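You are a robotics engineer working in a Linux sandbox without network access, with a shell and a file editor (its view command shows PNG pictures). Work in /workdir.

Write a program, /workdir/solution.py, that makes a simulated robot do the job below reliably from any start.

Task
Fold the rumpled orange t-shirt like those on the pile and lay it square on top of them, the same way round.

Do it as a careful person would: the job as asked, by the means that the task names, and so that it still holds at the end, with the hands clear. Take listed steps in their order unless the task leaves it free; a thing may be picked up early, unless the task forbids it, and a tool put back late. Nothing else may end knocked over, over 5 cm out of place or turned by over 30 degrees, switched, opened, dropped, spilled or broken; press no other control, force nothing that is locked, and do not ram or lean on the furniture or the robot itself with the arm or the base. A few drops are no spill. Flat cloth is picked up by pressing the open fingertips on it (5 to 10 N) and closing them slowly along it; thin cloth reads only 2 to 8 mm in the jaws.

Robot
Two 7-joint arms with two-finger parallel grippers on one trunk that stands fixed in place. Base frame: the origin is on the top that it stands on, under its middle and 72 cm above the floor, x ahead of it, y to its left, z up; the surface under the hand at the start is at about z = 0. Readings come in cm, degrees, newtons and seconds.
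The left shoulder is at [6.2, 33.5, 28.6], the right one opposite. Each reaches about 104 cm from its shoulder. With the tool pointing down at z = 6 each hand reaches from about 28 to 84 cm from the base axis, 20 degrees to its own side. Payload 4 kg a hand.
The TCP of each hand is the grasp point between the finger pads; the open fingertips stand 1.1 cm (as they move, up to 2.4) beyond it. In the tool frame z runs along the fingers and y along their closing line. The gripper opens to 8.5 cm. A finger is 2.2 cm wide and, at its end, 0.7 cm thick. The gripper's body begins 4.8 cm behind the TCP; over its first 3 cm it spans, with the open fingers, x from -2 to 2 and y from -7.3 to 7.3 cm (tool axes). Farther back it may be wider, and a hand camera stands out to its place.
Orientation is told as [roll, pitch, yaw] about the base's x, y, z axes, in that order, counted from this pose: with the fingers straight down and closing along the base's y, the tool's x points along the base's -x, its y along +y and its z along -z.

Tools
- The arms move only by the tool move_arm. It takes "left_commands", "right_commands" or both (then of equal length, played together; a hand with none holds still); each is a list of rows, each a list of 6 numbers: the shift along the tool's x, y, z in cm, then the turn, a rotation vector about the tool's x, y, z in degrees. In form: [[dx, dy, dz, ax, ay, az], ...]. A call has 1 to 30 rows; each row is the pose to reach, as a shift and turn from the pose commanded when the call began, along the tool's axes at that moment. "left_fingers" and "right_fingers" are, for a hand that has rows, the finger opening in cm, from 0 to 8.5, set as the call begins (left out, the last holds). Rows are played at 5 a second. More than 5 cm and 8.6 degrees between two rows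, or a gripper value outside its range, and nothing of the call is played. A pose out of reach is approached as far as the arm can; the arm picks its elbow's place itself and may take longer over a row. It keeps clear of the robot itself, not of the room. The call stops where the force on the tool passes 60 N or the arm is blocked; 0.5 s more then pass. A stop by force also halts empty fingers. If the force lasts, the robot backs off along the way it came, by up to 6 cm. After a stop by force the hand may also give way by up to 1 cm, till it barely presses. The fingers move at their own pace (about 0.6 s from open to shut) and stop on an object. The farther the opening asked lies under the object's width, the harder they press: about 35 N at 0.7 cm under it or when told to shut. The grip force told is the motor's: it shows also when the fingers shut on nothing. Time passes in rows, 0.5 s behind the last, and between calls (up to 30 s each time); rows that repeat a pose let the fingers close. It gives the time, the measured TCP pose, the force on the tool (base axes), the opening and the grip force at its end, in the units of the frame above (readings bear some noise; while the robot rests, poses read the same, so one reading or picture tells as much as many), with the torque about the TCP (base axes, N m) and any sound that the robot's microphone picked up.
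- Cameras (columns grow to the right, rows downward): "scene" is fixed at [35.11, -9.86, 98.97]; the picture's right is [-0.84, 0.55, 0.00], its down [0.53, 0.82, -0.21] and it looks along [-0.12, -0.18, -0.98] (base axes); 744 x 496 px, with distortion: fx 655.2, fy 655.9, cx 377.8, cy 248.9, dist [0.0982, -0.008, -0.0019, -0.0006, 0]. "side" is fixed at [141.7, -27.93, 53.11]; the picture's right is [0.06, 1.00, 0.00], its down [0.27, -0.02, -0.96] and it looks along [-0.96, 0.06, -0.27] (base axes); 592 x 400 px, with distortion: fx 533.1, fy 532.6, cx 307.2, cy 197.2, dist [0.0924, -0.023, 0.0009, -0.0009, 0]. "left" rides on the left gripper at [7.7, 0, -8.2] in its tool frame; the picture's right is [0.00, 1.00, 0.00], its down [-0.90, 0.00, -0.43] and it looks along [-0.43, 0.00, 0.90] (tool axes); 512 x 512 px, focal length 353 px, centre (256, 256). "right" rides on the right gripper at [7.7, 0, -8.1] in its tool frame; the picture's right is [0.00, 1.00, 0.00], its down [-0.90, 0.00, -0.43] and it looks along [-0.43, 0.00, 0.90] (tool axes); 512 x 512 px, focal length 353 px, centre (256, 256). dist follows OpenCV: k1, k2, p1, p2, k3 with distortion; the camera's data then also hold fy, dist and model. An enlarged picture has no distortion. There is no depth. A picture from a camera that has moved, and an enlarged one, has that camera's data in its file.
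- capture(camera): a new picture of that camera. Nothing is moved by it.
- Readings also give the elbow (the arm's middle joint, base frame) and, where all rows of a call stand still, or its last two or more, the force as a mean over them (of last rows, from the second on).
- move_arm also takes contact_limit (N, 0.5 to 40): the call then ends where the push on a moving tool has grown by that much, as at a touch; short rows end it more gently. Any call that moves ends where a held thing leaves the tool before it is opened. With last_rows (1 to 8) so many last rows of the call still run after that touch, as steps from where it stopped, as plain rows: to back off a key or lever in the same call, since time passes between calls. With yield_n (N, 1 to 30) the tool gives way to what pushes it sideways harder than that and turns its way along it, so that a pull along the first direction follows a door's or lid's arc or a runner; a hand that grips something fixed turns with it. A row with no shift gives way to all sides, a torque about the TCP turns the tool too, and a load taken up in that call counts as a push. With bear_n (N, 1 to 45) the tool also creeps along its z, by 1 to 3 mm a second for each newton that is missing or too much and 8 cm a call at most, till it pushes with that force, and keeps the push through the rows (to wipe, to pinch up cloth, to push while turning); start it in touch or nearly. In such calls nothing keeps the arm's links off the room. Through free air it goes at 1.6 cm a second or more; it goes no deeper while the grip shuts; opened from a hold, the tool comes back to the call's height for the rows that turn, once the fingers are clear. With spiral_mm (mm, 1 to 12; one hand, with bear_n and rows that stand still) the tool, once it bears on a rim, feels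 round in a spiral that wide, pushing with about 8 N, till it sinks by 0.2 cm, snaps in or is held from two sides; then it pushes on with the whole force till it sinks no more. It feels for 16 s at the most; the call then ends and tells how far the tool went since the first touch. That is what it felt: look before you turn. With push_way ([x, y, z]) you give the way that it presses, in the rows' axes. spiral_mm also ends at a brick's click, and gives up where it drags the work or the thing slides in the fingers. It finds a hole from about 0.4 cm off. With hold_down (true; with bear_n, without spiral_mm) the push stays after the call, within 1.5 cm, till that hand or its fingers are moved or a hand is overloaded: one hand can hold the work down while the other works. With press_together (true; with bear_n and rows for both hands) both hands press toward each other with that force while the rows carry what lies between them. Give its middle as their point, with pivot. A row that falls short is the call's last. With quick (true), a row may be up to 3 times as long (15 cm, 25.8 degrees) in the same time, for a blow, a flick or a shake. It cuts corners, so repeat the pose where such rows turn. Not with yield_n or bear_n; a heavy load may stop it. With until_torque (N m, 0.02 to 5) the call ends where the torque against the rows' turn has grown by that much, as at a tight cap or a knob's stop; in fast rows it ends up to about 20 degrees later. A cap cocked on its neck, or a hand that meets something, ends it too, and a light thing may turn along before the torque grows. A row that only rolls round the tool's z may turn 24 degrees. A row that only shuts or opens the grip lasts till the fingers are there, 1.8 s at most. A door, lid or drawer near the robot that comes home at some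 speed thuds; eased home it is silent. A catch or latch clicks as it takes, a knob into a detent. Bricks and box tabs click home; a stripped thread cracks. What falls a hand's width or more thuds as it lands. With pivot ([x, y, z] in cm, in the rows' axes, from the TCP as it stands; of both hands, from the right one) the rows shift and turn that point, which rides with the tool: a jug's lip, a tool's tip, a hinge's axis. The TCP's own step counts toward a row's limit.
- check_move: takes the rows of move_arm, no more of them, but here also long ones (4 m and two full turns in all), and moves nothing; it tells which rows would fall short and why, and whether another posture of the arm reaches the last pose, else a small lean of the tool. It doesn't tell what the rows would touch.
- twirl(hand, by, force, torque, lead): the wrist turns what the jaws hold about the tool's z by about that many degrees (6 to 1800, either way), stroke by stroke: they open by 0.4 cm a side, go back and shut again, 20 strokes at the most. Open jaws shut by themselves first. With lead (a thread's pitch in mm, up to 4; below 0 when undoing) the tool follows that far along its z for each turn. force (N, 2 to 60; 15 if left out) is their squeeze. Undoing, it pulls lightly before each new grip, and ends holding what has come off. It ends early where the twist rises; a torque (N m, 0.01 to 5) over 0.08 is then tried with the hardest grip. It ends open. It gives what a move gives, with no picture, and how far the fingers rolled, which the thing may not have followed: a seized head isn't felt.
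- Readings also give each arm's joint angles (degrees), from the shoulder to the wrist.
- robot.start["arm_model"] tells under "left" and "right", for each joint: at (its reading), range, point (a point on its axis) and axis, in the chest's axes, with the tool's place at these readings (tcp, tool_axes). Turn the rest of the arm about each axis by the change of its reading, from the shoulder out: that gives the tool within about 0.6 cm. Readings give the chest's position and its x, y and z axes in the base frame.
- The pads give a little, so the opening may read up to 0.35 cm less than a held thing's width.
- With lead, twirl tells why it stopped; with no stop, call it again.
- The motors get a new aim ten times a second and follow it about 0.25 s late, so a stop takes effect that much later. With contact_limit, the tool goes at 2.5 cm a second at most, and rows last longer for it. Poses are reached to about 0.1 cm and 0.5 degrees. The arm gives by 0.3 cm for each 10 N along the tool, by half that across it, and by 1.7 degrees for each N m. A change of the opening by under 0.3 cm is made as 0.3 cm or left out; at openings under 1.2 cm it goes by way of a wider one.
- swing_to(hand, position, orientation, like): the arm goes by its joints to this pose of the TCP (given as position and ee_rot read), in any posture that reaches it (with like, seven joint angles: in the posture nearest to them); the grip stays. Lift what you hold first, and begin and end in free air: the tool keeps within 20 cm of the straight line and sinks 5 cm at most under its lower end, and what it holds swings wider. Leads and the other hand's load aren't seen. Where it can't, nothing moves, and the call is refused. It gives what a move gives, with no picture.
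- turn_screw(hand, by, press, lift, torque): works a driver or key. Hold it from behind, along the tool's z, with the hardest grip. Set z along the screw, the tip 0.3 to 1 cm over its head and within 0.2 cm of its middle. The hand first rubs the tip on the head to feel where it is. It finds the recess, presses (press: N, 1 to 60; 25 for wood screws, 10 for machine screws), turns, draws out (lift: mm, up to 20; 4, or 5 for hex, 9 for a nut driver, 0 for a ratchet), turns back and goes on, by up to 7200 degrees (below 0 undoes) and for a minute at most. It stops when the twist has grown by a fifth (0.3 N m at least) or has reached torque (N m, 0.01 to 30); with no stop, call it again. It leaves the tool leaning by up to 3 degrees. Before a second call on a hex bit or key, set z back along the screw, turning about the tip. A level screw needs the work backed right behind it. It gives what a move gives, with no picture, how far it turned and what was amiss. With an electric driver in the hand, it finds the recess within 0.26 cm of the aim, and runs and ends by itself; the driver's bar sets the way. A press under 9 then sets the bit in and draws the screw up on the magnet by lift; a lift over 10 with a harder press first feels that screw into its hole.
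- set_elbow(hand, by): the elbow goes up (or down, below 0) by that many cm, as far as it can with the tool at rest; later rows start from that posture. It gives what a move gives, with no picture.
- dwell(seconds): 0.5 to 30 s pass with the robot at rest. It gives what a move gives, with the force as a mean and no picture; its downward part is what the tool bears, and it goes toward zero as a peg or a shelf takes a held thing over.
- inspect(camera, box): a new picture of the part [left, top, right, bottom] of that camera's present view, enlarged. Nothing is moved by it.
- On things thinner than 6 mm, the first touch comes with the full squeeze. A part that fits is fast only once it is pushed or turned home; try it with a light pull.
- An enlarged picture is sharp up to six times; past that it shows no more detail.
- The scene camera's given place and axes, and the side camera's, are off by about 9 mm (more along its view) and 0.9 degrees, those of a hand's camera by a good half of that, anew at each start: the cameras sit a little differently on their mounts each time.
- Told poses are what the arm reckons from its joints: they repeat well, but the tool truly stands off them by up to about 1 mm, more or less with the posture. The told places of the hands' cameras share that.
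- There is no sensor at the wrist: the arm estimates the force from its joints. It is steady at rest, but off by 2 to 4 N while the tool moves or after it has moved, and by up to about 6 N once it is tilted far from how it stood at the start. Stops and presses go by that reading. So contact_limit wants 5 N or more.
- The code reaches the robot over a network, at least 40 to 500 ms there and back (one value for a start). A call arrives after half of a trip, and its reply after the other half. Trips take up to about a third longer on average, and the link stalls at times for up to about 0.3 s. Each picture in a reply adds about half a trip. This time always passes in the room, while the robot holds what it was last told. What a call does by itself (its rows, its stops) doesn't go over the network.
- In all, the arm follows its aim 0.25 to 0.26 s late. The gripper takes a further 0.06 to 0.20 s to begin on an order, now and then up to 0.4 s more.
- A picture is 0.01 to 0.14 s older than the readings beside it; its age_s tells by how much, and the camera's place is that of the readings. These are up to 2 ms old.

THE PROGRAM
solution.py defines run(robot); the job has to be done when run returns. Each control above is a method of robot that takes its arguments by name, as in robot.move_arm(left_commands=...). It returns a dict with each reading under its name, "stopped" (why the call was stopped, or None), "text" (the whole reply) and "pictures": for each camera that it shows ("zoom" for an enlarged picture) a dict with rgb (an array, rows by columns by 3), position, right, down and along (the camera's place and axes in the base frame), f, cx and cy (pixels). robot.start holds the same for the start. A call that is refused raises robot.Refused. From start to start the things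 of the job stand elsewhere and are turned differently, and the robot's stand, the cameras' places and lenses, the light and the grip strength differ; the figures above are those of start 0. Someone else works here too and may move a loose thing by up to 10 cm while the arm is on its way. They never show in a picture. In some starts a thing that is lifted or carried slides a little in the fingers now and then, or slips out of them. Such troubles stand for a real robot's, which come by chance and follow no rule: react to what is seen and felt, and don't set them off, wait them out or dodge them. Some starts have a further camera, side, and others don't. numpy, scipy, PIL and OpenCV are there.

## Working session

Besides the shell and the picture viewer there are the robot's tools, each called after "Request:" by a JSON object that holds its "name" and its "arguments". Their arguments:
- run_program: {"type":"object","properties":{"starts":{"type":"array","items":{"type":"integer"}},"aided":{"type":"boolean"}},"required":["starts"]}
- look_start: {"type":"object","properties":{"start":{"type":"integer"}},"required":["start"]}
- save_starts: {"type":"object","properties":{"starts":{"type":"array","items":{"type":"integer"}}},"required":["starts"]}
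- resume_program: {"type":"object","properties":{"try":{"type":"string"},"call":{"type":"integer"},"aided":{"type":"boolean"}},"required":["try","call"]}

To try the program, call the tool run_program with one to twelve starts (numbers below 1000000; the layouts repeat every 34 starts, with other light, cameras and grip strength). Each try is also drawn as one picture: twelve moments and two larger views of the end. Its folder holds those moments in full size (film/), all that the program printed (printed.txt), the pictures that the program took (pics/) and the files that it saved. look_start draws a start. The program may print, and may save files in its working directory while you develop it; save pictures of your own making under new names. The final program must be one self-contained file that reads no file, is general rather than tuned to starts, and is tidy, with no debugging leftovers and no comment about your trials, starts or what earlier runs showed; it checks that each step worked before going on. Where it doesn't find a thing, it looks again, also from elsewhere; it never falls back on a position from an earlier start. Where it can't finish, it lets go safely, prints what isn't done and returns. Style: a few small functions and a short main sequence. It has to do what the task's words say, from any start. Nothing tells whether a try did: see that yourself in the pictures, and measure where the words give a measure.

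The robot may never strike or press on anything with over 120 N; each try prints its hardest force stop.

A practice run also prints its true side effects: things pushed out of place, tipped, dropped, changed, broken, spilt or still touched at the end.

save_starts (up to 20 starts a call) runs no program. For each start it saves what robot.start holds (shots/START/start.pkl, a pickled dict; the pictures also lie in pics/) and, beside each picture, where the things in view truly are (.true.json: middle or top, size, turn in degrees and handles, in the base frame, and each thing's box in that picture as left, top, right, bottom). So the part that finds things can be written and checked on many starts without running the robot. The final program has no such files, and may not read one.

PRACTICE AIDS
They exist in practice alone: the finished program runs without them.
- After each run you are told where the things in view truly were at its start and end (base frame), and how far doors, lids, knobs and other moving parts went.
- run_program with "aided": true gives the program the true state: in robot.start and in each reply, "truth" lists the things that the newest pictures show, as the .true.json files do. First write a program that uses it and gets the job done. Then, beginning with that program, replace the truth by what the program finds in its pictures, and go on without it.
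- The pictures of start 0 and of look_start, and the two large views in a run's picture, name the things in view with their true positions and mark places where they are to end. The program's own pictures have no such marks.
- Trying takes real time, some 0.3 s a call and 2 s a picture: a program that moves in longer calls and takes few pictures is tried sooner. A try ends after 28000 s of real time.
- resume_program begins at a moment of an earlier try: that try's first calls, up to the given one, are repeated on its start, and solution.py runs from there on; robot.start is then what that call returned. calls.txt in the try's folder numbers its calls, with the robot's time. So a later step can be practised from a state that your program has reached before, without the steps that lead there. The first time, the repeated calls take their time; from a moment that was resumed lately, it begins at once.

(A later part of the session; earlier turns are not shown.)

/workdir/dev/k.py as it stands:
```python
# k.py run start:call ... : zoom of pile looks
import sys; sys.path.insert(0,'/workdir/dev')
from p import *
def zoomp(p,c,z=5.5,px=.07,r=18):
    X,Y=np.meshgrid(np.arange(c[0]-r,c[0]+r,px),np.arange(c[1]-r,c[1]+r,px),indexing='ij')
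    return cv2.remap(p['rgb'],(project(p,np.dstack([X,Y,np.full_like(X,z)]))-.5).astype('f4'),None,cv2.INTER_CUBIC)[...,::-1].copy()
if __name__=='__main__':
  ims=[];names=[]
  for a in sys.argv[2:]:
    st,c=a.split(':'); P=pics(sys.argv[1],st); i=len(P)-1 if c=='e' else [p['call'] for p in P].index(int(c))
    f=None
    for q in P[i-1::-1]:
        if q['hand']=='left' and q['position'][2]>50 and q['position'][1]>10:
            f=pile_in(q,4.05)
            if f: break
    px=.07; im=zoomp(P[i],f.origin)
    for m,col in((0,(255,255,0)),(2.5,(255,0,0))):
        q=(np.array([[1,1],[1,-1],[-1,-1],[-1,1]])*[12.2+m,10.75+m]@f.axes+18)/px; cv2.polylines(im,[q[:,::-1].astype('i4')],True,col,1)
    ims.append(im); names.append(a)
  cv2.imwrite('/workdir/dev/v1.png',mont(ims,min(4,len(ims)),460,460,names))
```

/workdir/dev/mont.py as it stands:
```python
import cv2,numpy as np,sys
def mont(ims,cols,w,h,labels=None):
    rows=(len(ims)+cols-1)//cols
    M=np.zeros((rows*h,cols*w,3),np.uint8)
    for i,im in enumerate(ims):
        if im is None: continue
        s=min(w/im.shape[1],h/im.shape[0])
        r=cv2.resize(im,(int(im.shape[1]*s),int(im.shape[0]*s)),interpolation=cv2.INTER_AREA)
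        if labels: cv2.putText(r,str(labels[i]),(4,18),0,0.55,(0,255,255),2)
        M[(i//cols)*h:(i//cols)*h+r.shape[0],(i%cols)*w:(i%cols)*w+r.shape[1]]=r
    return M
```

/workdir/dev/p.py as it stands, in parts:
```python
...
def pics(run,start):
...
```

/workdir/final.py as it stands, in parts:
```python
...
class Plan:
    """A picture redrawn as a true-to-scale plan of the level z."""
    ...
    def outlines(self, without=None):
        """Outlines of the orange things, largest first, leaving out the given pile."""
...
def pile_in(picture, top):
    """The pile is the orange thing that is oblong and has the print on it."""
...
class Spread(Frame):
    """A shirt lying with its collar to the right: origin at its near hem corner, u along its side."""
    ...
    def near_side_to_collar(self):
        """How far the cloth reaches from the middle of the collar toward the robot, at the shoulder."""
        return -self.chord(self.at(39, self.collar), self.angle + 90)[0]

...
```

View /workdir/dev/v1.png

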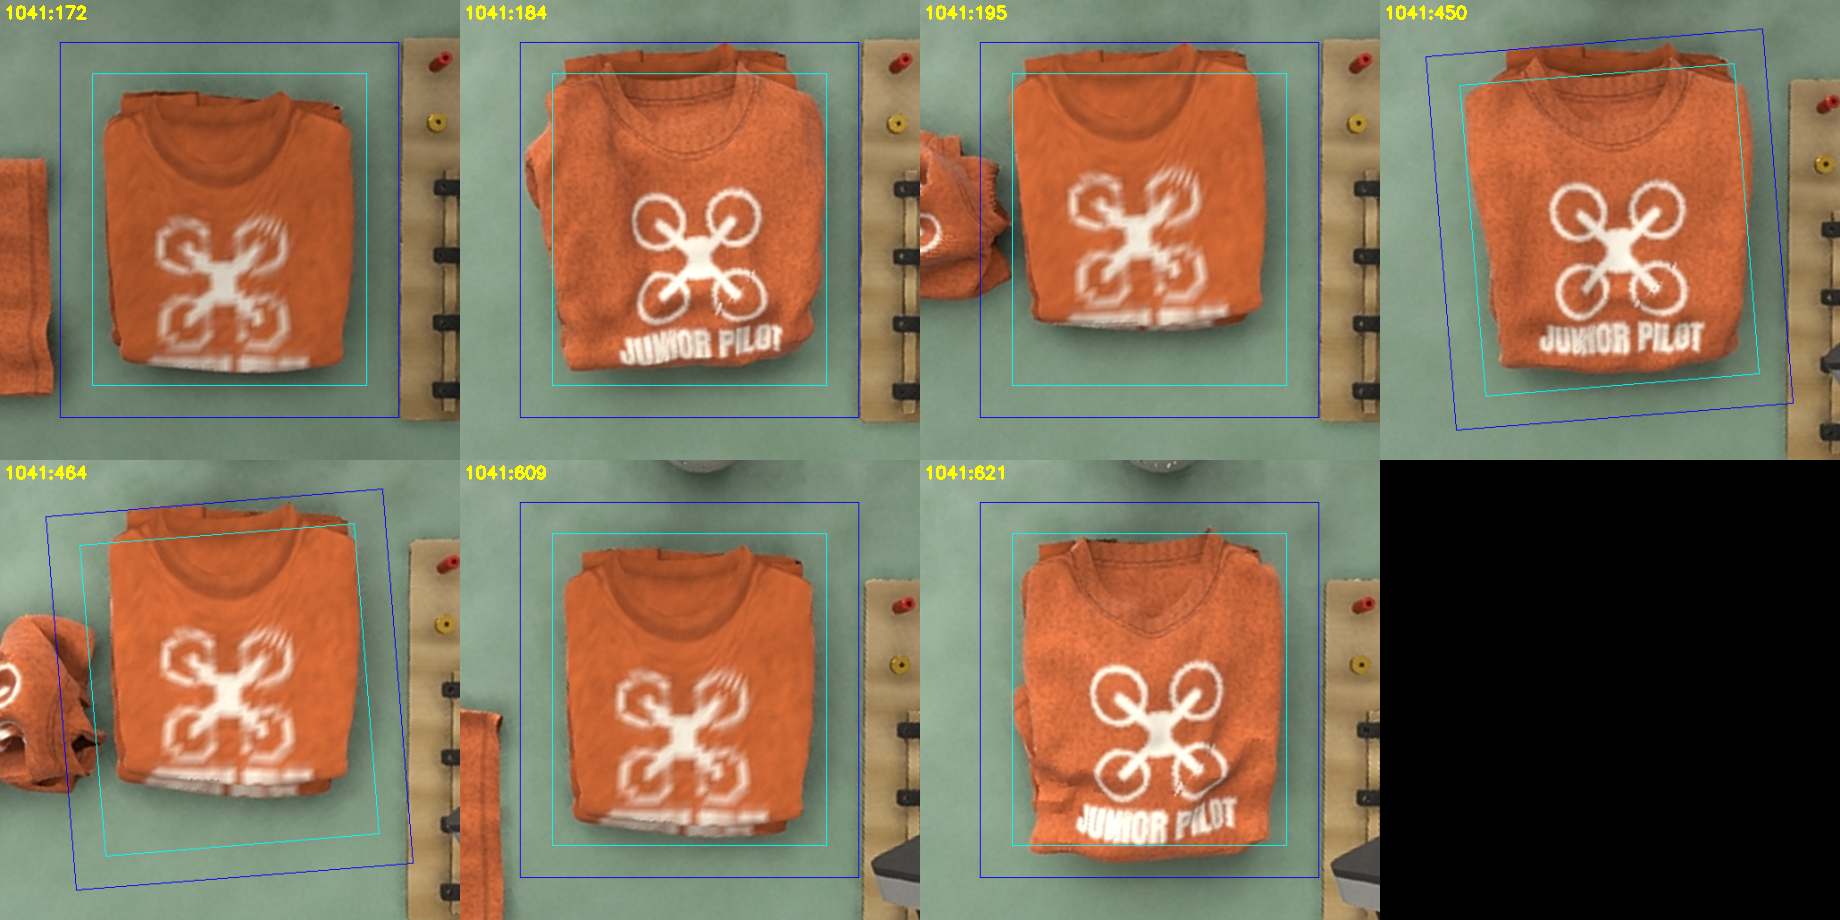

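```bash
cd /workdir && python3 dev/k.py 27 1023:e 1026:e 1030:e 1033:e 1035:e 1038:e 1039:e 1043:e 1044:e 1046:e; python3 dev/p.py 27 1023 0 2000 8 245; grep -v -e capture -e move_arm runs/027_start1023/calls.txt | tr '\n' ';'; grep -n -i -e stop runs/027_start1023/calls.txt
```

```text
1 7.3 s swing_to;2 15.8 s swing_to;153 369.8 s swing_to;154 372.6 s swing_to;236 577.8 s swing_to;237 584.9 s swing_to;264 655.7 s swing_to;265 662.8 s swing_to;341 850.9 s swing_to;342 858.2 s swing_to;370 928.9 s swing_to;371 935.2 s swing_to;389 983.5 s swing_to;473 1186.4 s swing_to;474 1193.6 s swing_to;
```

View /workdir/dev/v1.png

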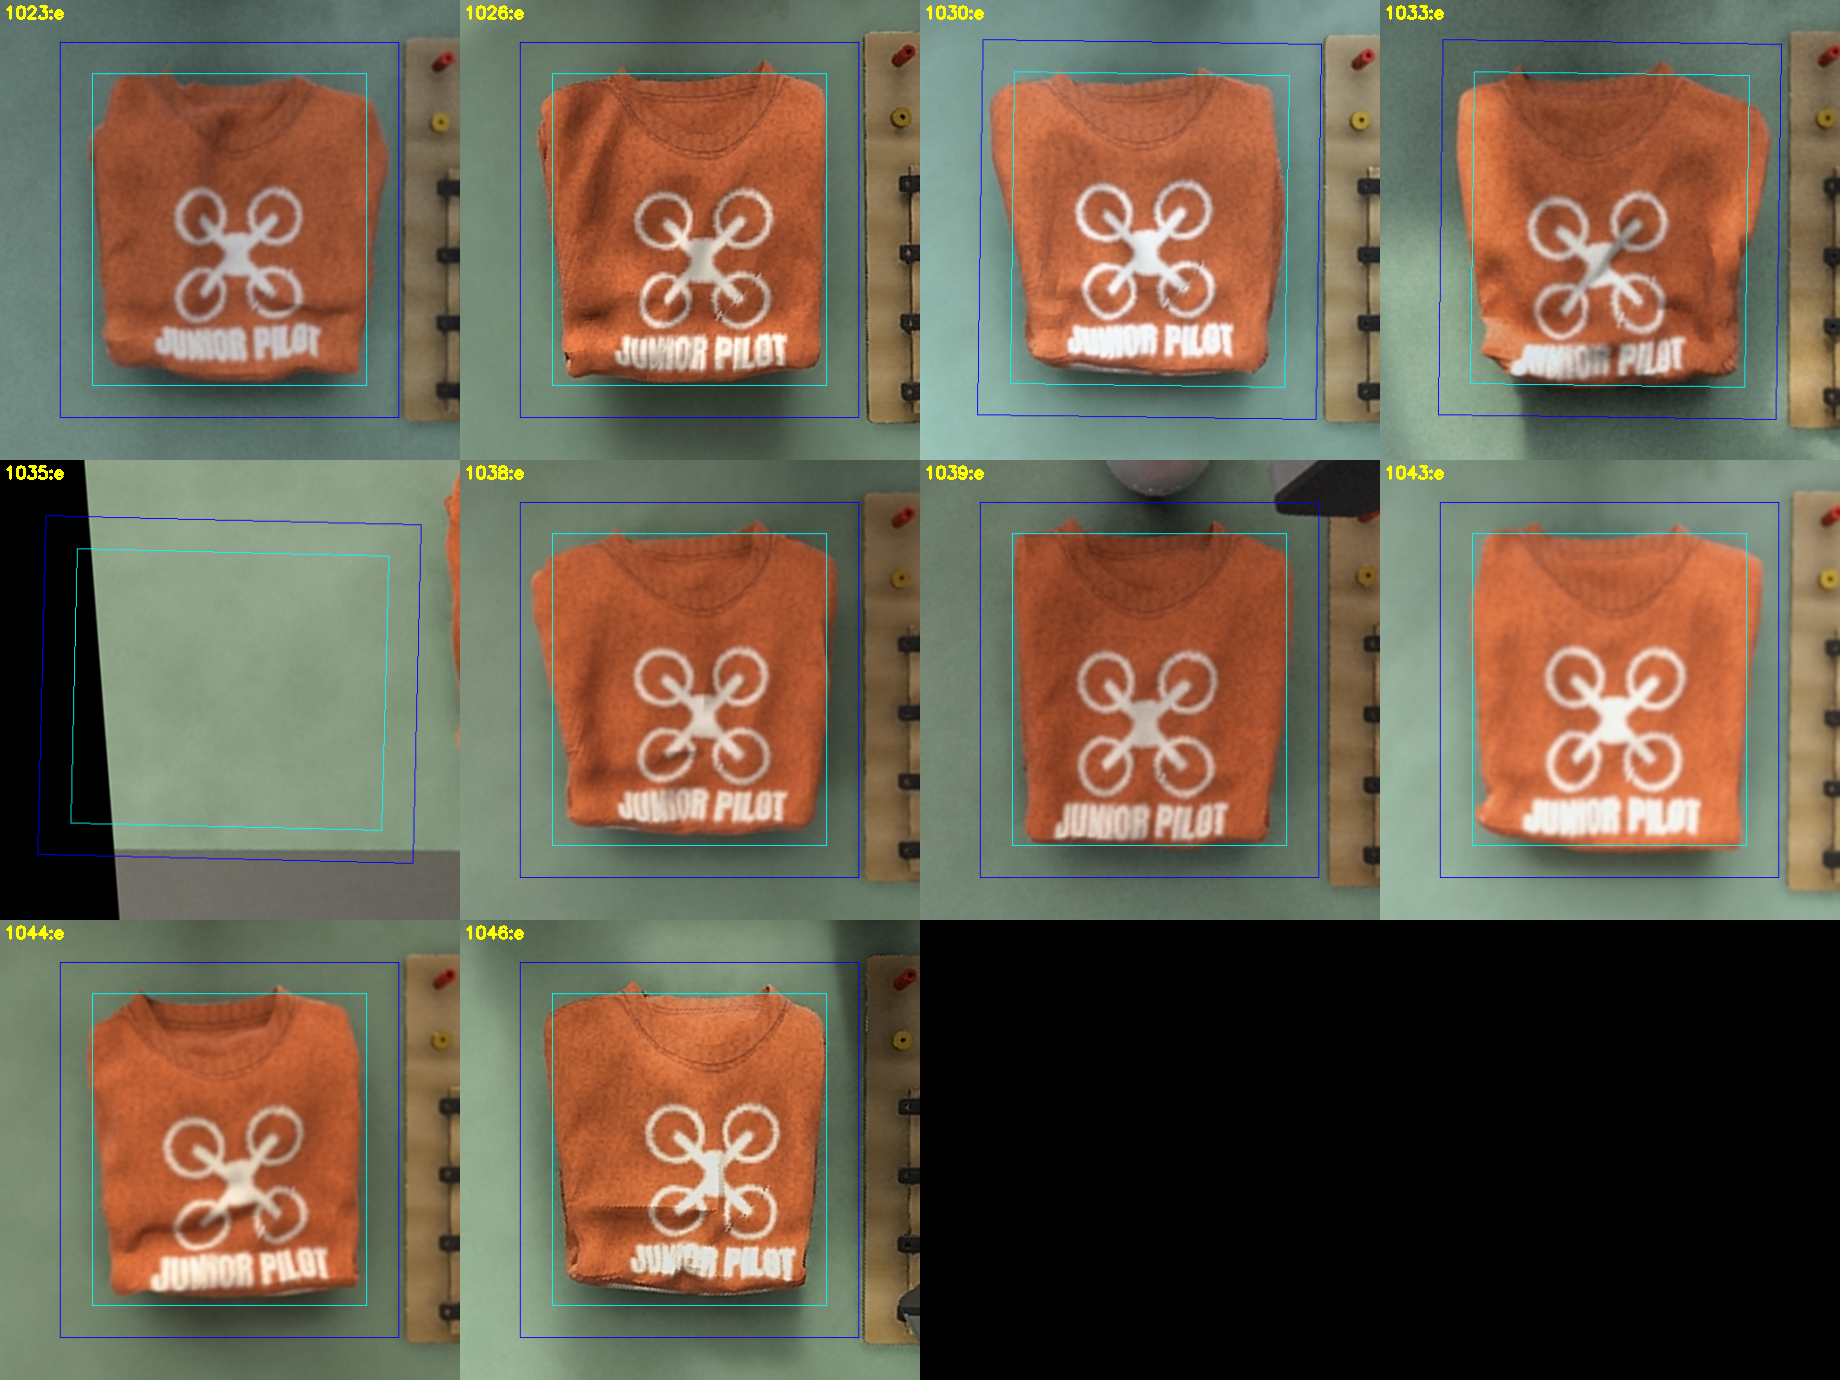

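View /workdir/dev/v.png

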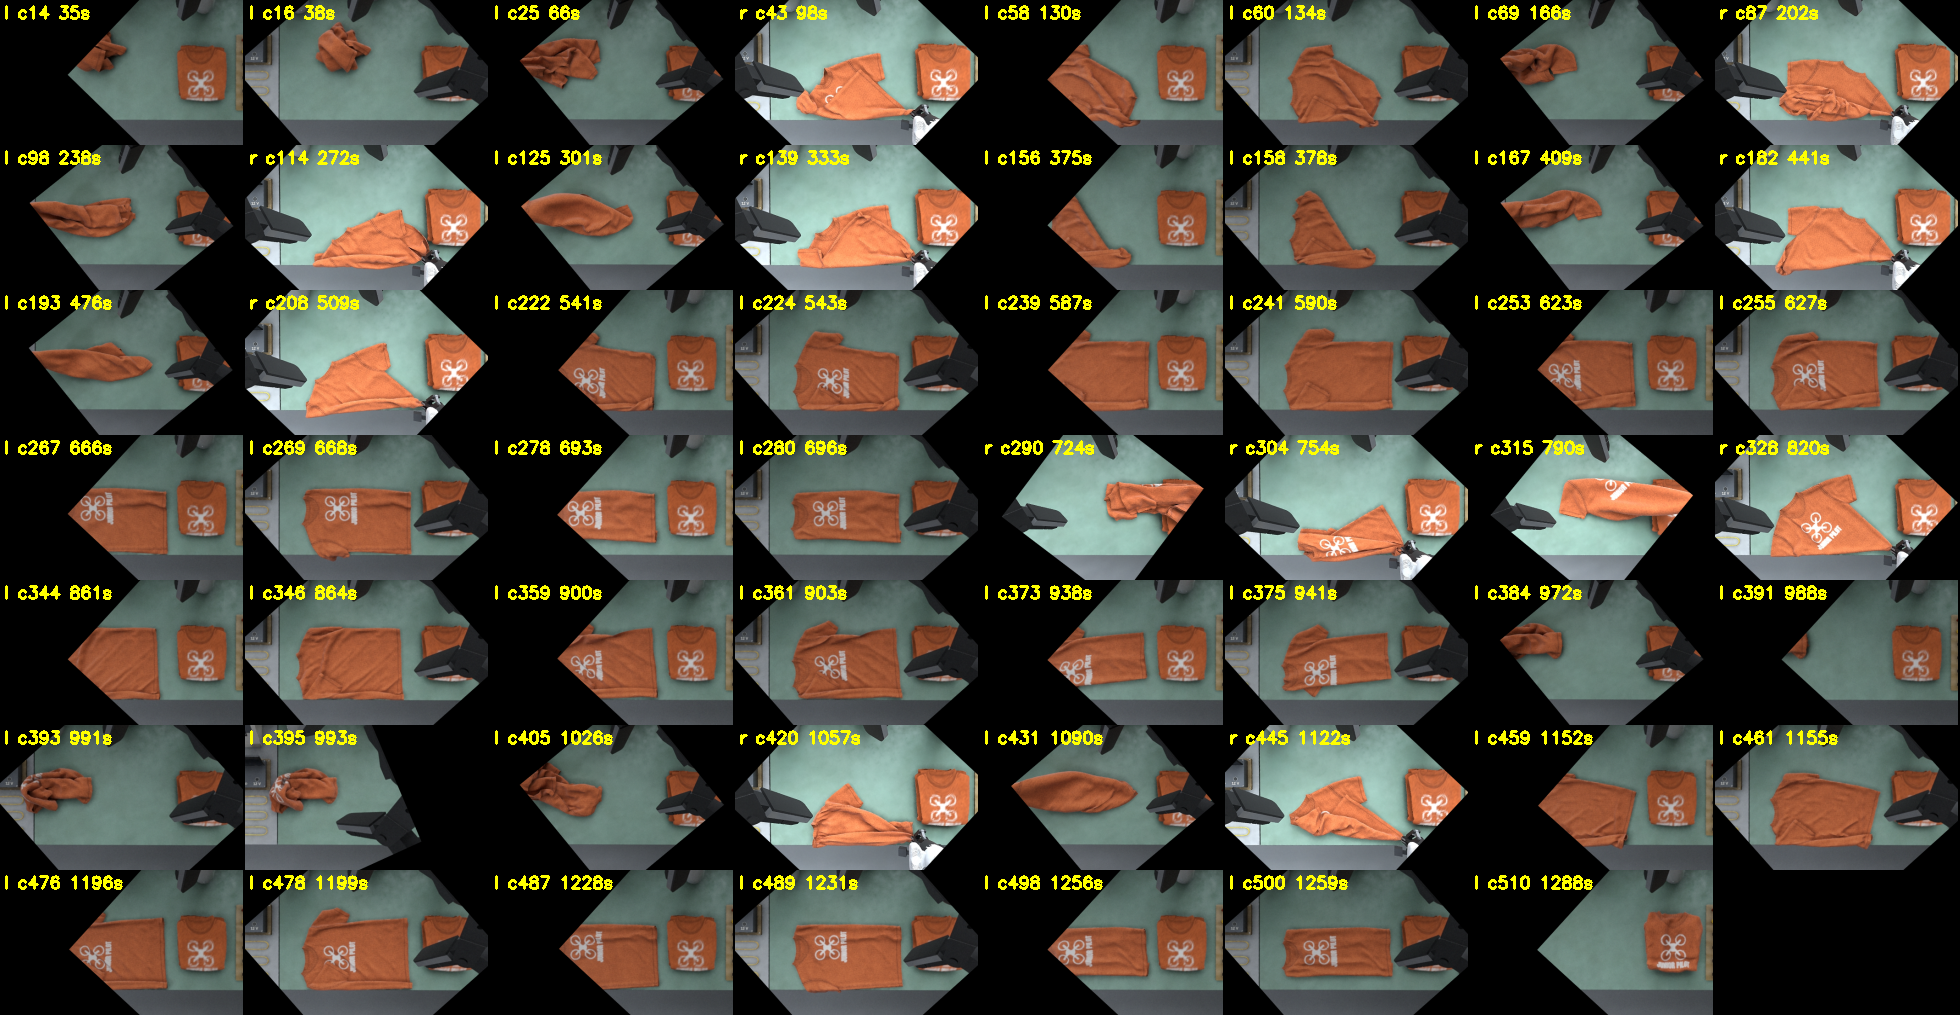

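```bash
cd /workdir && python3 dev/p.py 27 1046 0 2000 8 245; cp dev/v.png dev/v1.png; python3 dev/p.py 27 1039 0 2000 8 245; cp dev/v.png dev/v2.png; python3 dev/p.py 27 1026 0 2000 8 245; python3 - <<'E'
import cv2,numpy as np
cv2.imwrite('/workdir/dev/v.png',np.vstack([cv2.imread('/workdir/dev/v2.png'),cv2.imread('/workdir/dev/v.png')]))
E
```

```text
(no output)
```

View /workdir/dev/v1.png

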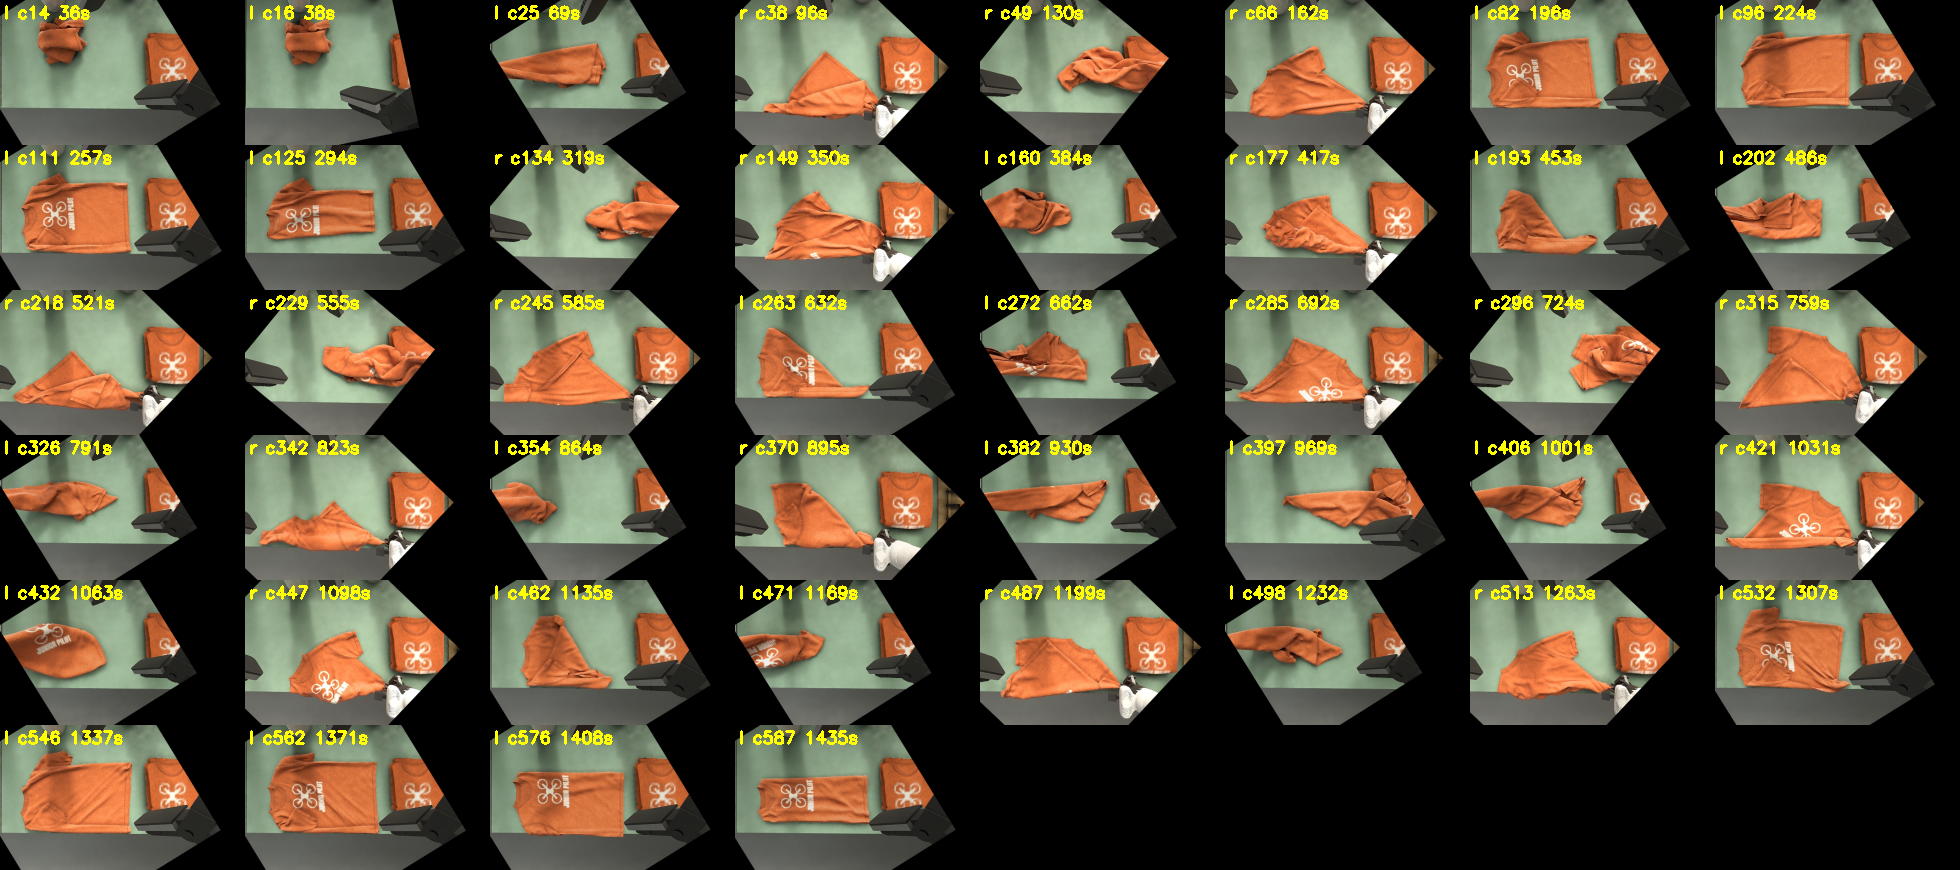

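View /workdir/dev/v.png

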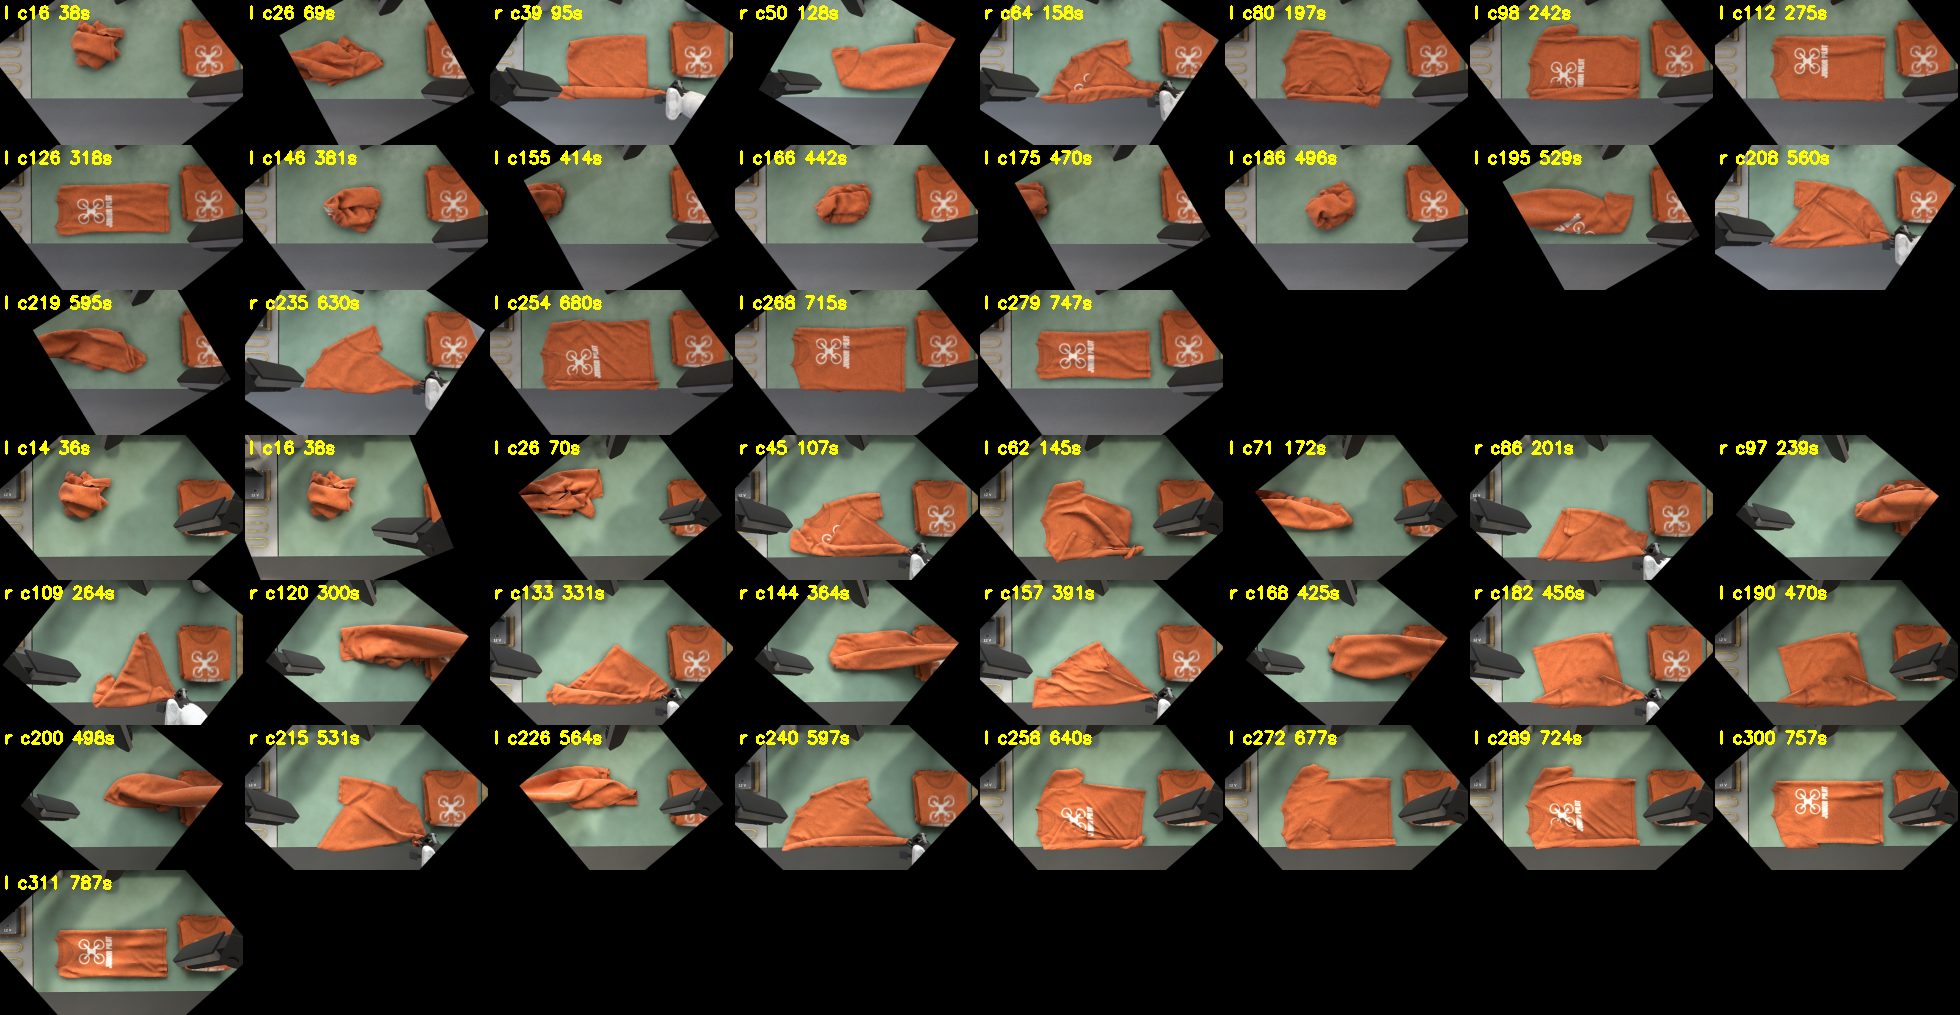

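```bash
cd /workdir
f(){ awk -v a=$2 -v b=$3 '$1>=a&&$1<=b{printf "%s:%.1f%s ",$1,$2-p,substr($4,1,1)} {p=$2}' runs/027_start$1/calls.txt; echo; }; f 1039 126 146; f 1039 279 291; f 1046 382 397; f 1023 384 391; f 1043 150 163
cat > dev/t9.py <<'E'
import sys; sys.path.insert(0,'/workdir/dev')
from p import *
import pickle
ST=[1023,1026,1030,1033,1034,1035,1038,1039,1041,1043,1044,1046]
def looks(st):
    P=pics(27,st); pile=pile_in(P[4],4.05) or pile_in(P[3],4.05); py=pile.origin[1]
    for i,p in enumerate(P):
        if i<5 or (st==1034 and p['t']>171): continue
        z=p['position'][2]
        kind='trail' if z<50 else 'diag' if p['hand']=='right' else 'pile' if abs(p['position'][1]-py)<5 else 'shirt'
        if kind=='pile':
            f=pile_in(p,4.05)
            if f and abs(f.size-pile.size).max()<1.5 and norm(f.origin-pile.origin)<12: pile=f
        yield kind,p,pile
if __name__=='__main__':
  for st in ST:
    tr=[];dg=[]
    for kind,p,pile in looks(st):
        if kind=='pile': continue
        plan=Plan(p); o=plan.outlines(without=pile)
        if not o: continue
        o=o[0]; py=pile.origin[1]
        if kind=='trail': tr.append('%s%d'%(p['hand'][0], o[:,1].max()-(py-66) if p['hand']=='left' else py-o[:,1].min()))
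        if kind=='diag': dg.append('%d(%+.0f)'%(cv2.contourArea(o.astype('f4')),o[:,0].max()-round((pile.origin[0]+21-48)/5)*5-48))
        if kind=='shirt':
            s=Spread(plan,o)
            if s.smooth: print('  ',st,p['call'],'ang %.0f w %.1f print %.1f collar %.1f nstc %.1f'%(s.angle,s.width,s.print_at[1],s.collar,s.near_side_to_collar()),'T' if s.tucked else '')
    print(st,'trail',*tr,'| diag',*dg)
E
python3 dev/t9.py
```

```text
126:0.1c 127:4.4m 128:2.4m 129:6.0m 130:1.6m 131:5.1m 132:6.0m 133:1.2m 134:4.3m 135:5.6m 136:2.6m 137:3.7m 138:1.8m 139:1.3m 140:3.8m 141:1.3s 142:3.7s 143:5.2m 144:0.2c 145:2.8m 146:0.1c 
279:0.1c 280:8.0m 281:2.4m 282:3.4m 283:0.9m 284:7.8m 285:1.7m 286:1.3m 287:3.4m 288:1.5s 289:4.8s 290:5.1m 291:0.1c 
382:0.2c 383:1.6m 384:1.5m 385:1.3m 386:5.4m 387:6.0m 388:4.1m 389:1.7m 390:1.5m 391:3.1m 392:3.4s 393:3.5s 394:2.9m 395:0.2c 396:2.6m 397:0.2c 
384:0.2c 385:2.7m 386:2.2m 387:1.7m 388:2.2m 389:2.7s 390:4.7m 391:0.1c 
150:1.2m 151:4.4m 152:0.0c 153:2.8m 154:0.0c 155:4.4m 156:2.3m 157:6.0m 158:0.8m 159:7.4m 160:1.5m 161:1.9m 162:5.1m 163:0.1c 
   1023 255 ang -91 w 29.4 print 14.9 collar 17.8 nstc 19.6 
   1023 269 ang -94 w 27.1 print 8.7 collar 11.6 nstc 10.2 T
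   1023 280 ang -93 w 21.0 print 9.9 collar 12.5 nstc 10.5 T
   1023 361 ang -80 w 28.7 print 12.2 collar 11.8 nstc 16.1 T
   1023 478 ang -86 w 29.9 print 14.9 collar 14.6 nstc 17.3 
   1023 489 ang -91 w 27.9 print 9.5 collar 12.0 nstc 11.4 T
   1023 500 ang -90 w 20.2 print 9.9 collar 12.2 nstc 11.7 T
1023 trail l25 l24 l36 l40 l35 l44 r33 r49 l18 l26 l46 | diag 841(-1) 928(-0) 784(+1) 891(+0) 984(+3) 908(+2) 663(+2) 1146(-0) 683(+0) 745(-3)
   1026 289 ang -91 w 30.2 print 16.2 collar 18.4 nstc 22.3 
   1026 300 ang -91 w 27.0 print 9.3 collar 9.5 nstc 9.0 T
   1026 311 ang -89 w 20.2 print 9.3 collar 9.4 nstc 9.8 T
1026 trail l26 l33 r26 r46 r46 r42 r42 l42 | diag 904(-0) 792(+2) 637(+2) 778(+1) 909(+3) 1078(+3) 983(+2) 962(+2)
   1030 194 ang -94 w 29.4 print 15.8 collar 17.6 nstc 19.8 
   1030 208 ang -90 w 27.8 print 9.4 collar 10.0 nstc 9.9 T
   1030 219 ang -89 w 19.7 print 9.9 collar 9.4 nstc 9.5 T
1030 trail l26 r24 r47 r41 l45 l43 | diag 854(-0) 700(+2) 916(+2) 1049(+2) 934(+2) 784(+2)
   1033 79 ang -84 w 30.2 print 17.1 collar 16.3 nstc 21.3 
   1033 90 ang -89 w 28.0 print 8.5 collar 8.5 nstc 9.7 T
   1033 176 ang -90 w 32.0 print 15.3 collar 18.3 nstc 19.7 
   1033 293 ang -87 w 30.7 print 18.1 collar 16.7 nstc 20.9 
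   1033 307 ang -90 w 28.6 print 9.9 collar 11.3 nstc 11.2 T
   1033 318 ang -90 w 19.9 print 10.8 collar 12.5 nstc 11.7 T
1033 trail l27 r45 r34 r45 r44 l42 | diag 727(+2) 700(+3) 1011(+3) 804(+3) 903(+2) 966(+3)
1034 trail l26 l26 | diag 631(+1)
   1035 163 ang -87 w 27.0 print 14.5 collar 15.8 nstc 19.0 
   1035 177 ang -90 w 27.5 print 8.5 collar 10.4 nstc 10.7 T
   1035 188 ang -91 w 20.2 print 9.7 collar 11.6 nstc 11.0 T
1035 trail l26 l42 l15 l38 | diag 694(-0) 812(+1) 1076(+3)
   1038 149 ang -89 w 30.2 print 15.3 collar 17.2 nstc 20.4 
   1038 160 ang -90 w 27.6 print 8.5 collar 9.2 nstc 9.1 T
   1038 171 ang -91 w 19.8 print 9.5 collar 11.1 nstc 10.5 T
1038 trail l35 l36 l45 | diag 836(+1) 907(+2) 910(+2)
   1039 98 ang -91 w 27.8 print 16.1 collar 17.8 nstc 21.5 
   1039 112 ang -88 w 27.7 print 10.3 collar 10.5 nstc 11.1 T
   1039 126 ang -87 w 20.4 print 11.0 collar 10.6 nstc 11.1 T
   1039 254 ang -88 w 29.7 print 16.9 collar 17.7 nstc 18.4 
   1039 268 ang -87 w 27.1 print 9.6 collar 8.0 nstc 9.4 T
   1039 279 ang -87 w 19.4 print 9.9 collar 8.4 nstc 9.8 T
1039 trail l37 r46 l9 l6 l48 l40 | diag 940(+0) 788(+2) 983(+2) 810(+2)
   1041 152 ang -85 w 29.4 print 14.6 collar 15.8 nstc 19.7 
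   1041 163 ang -92 w 26.7 print 8.1 collar 11.0 nstc 10.7 T
   1041 174 ang -92 w 20.4 print 9.4 collar 12.0 nstc 11.3 T
   1041 416 ang -88 w 30.5 print 15.5 collar 16.1 nstc 18.6 
   1041 430 ang -89 w 27.6 print 9.3 collar 9.6 nstc 9.9 T
   1041 441 ang -87 w 18.8 print 9.1 collar 9.5 nstc 10.0 T
   1041 586 ang -88 w 30.4 print 14.6 collar 15.5 nstc 17.8 
   1041 600 ang -90 w 28.6 print 8.0 collar 9.2 nstc 9.2 T
   1041 611 ang -92 w 18.6 print 9.2 collar 11.7 nstc 10.6 T
1041 trail l29 l41 r45 l15 l13 l13 l32 l38 l44 r46 l40 l34 r46 r37 | diag 839(-1) 1025(-0) 1113(+1) 888(+6) 765(+5) 995(+4) 1010(+5) 985(+5) 821(+13) 1179(+11) 1032(+11)
   1043 129 ang -90 w 29.4 print 16.1 collar 17.1 nstc 21.8 
   1043 143 ang -88 w 28.5 print 9.0 collar 8.9 nstc 10.1 T
   1043 154 ang -89 w 20.2 print 9.6 collar 10.2 nstc 10.7 T
1043 trail l25 l38 l41 | diag 799(-1) 971(+2) 872(+1)
   1044 123 ang -90 w 31.0 print 14.8 collar 16.2 nstc 18.4 
   1044 134 ang -90 w 28.2 print 8.5 collar 10.0 nstc 10.4 T
   1044 148 ang -90 w 19.7 print 9.2 collar 11.2 nstc 10.1 T
1044 trail l26 r23 r45 | diag 672(+0) 594(+2) 1048(+3)
   1046 111 ang -89 w 30.4 print 12.8 collar 15.4 nstc 16.0 T
   1046 562 ang -92 w 30.7 print 15.1 collar 17.5 nstc 19.1 
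   1046 576 ang -89 w 27.1 print 7.7 collar 8.5 nstc 9.4 T
   1046 587 ang -87 w 19.3 print 7.5 collar 8.2 nstc 8.6 T
1046 trail l42 r39 r32 l31 l38 r39 l38 r30 l43 l21 l47 l42 l38 l30 l43 | diag 760(+4) 901(+4) 912(+2) 711(-1) 733(+4) 1024(+2) 893(+1) 1179(+3) 593(+2) 760(+1) 982(+1) 766(+5) 937(+4) 816(+4)
```

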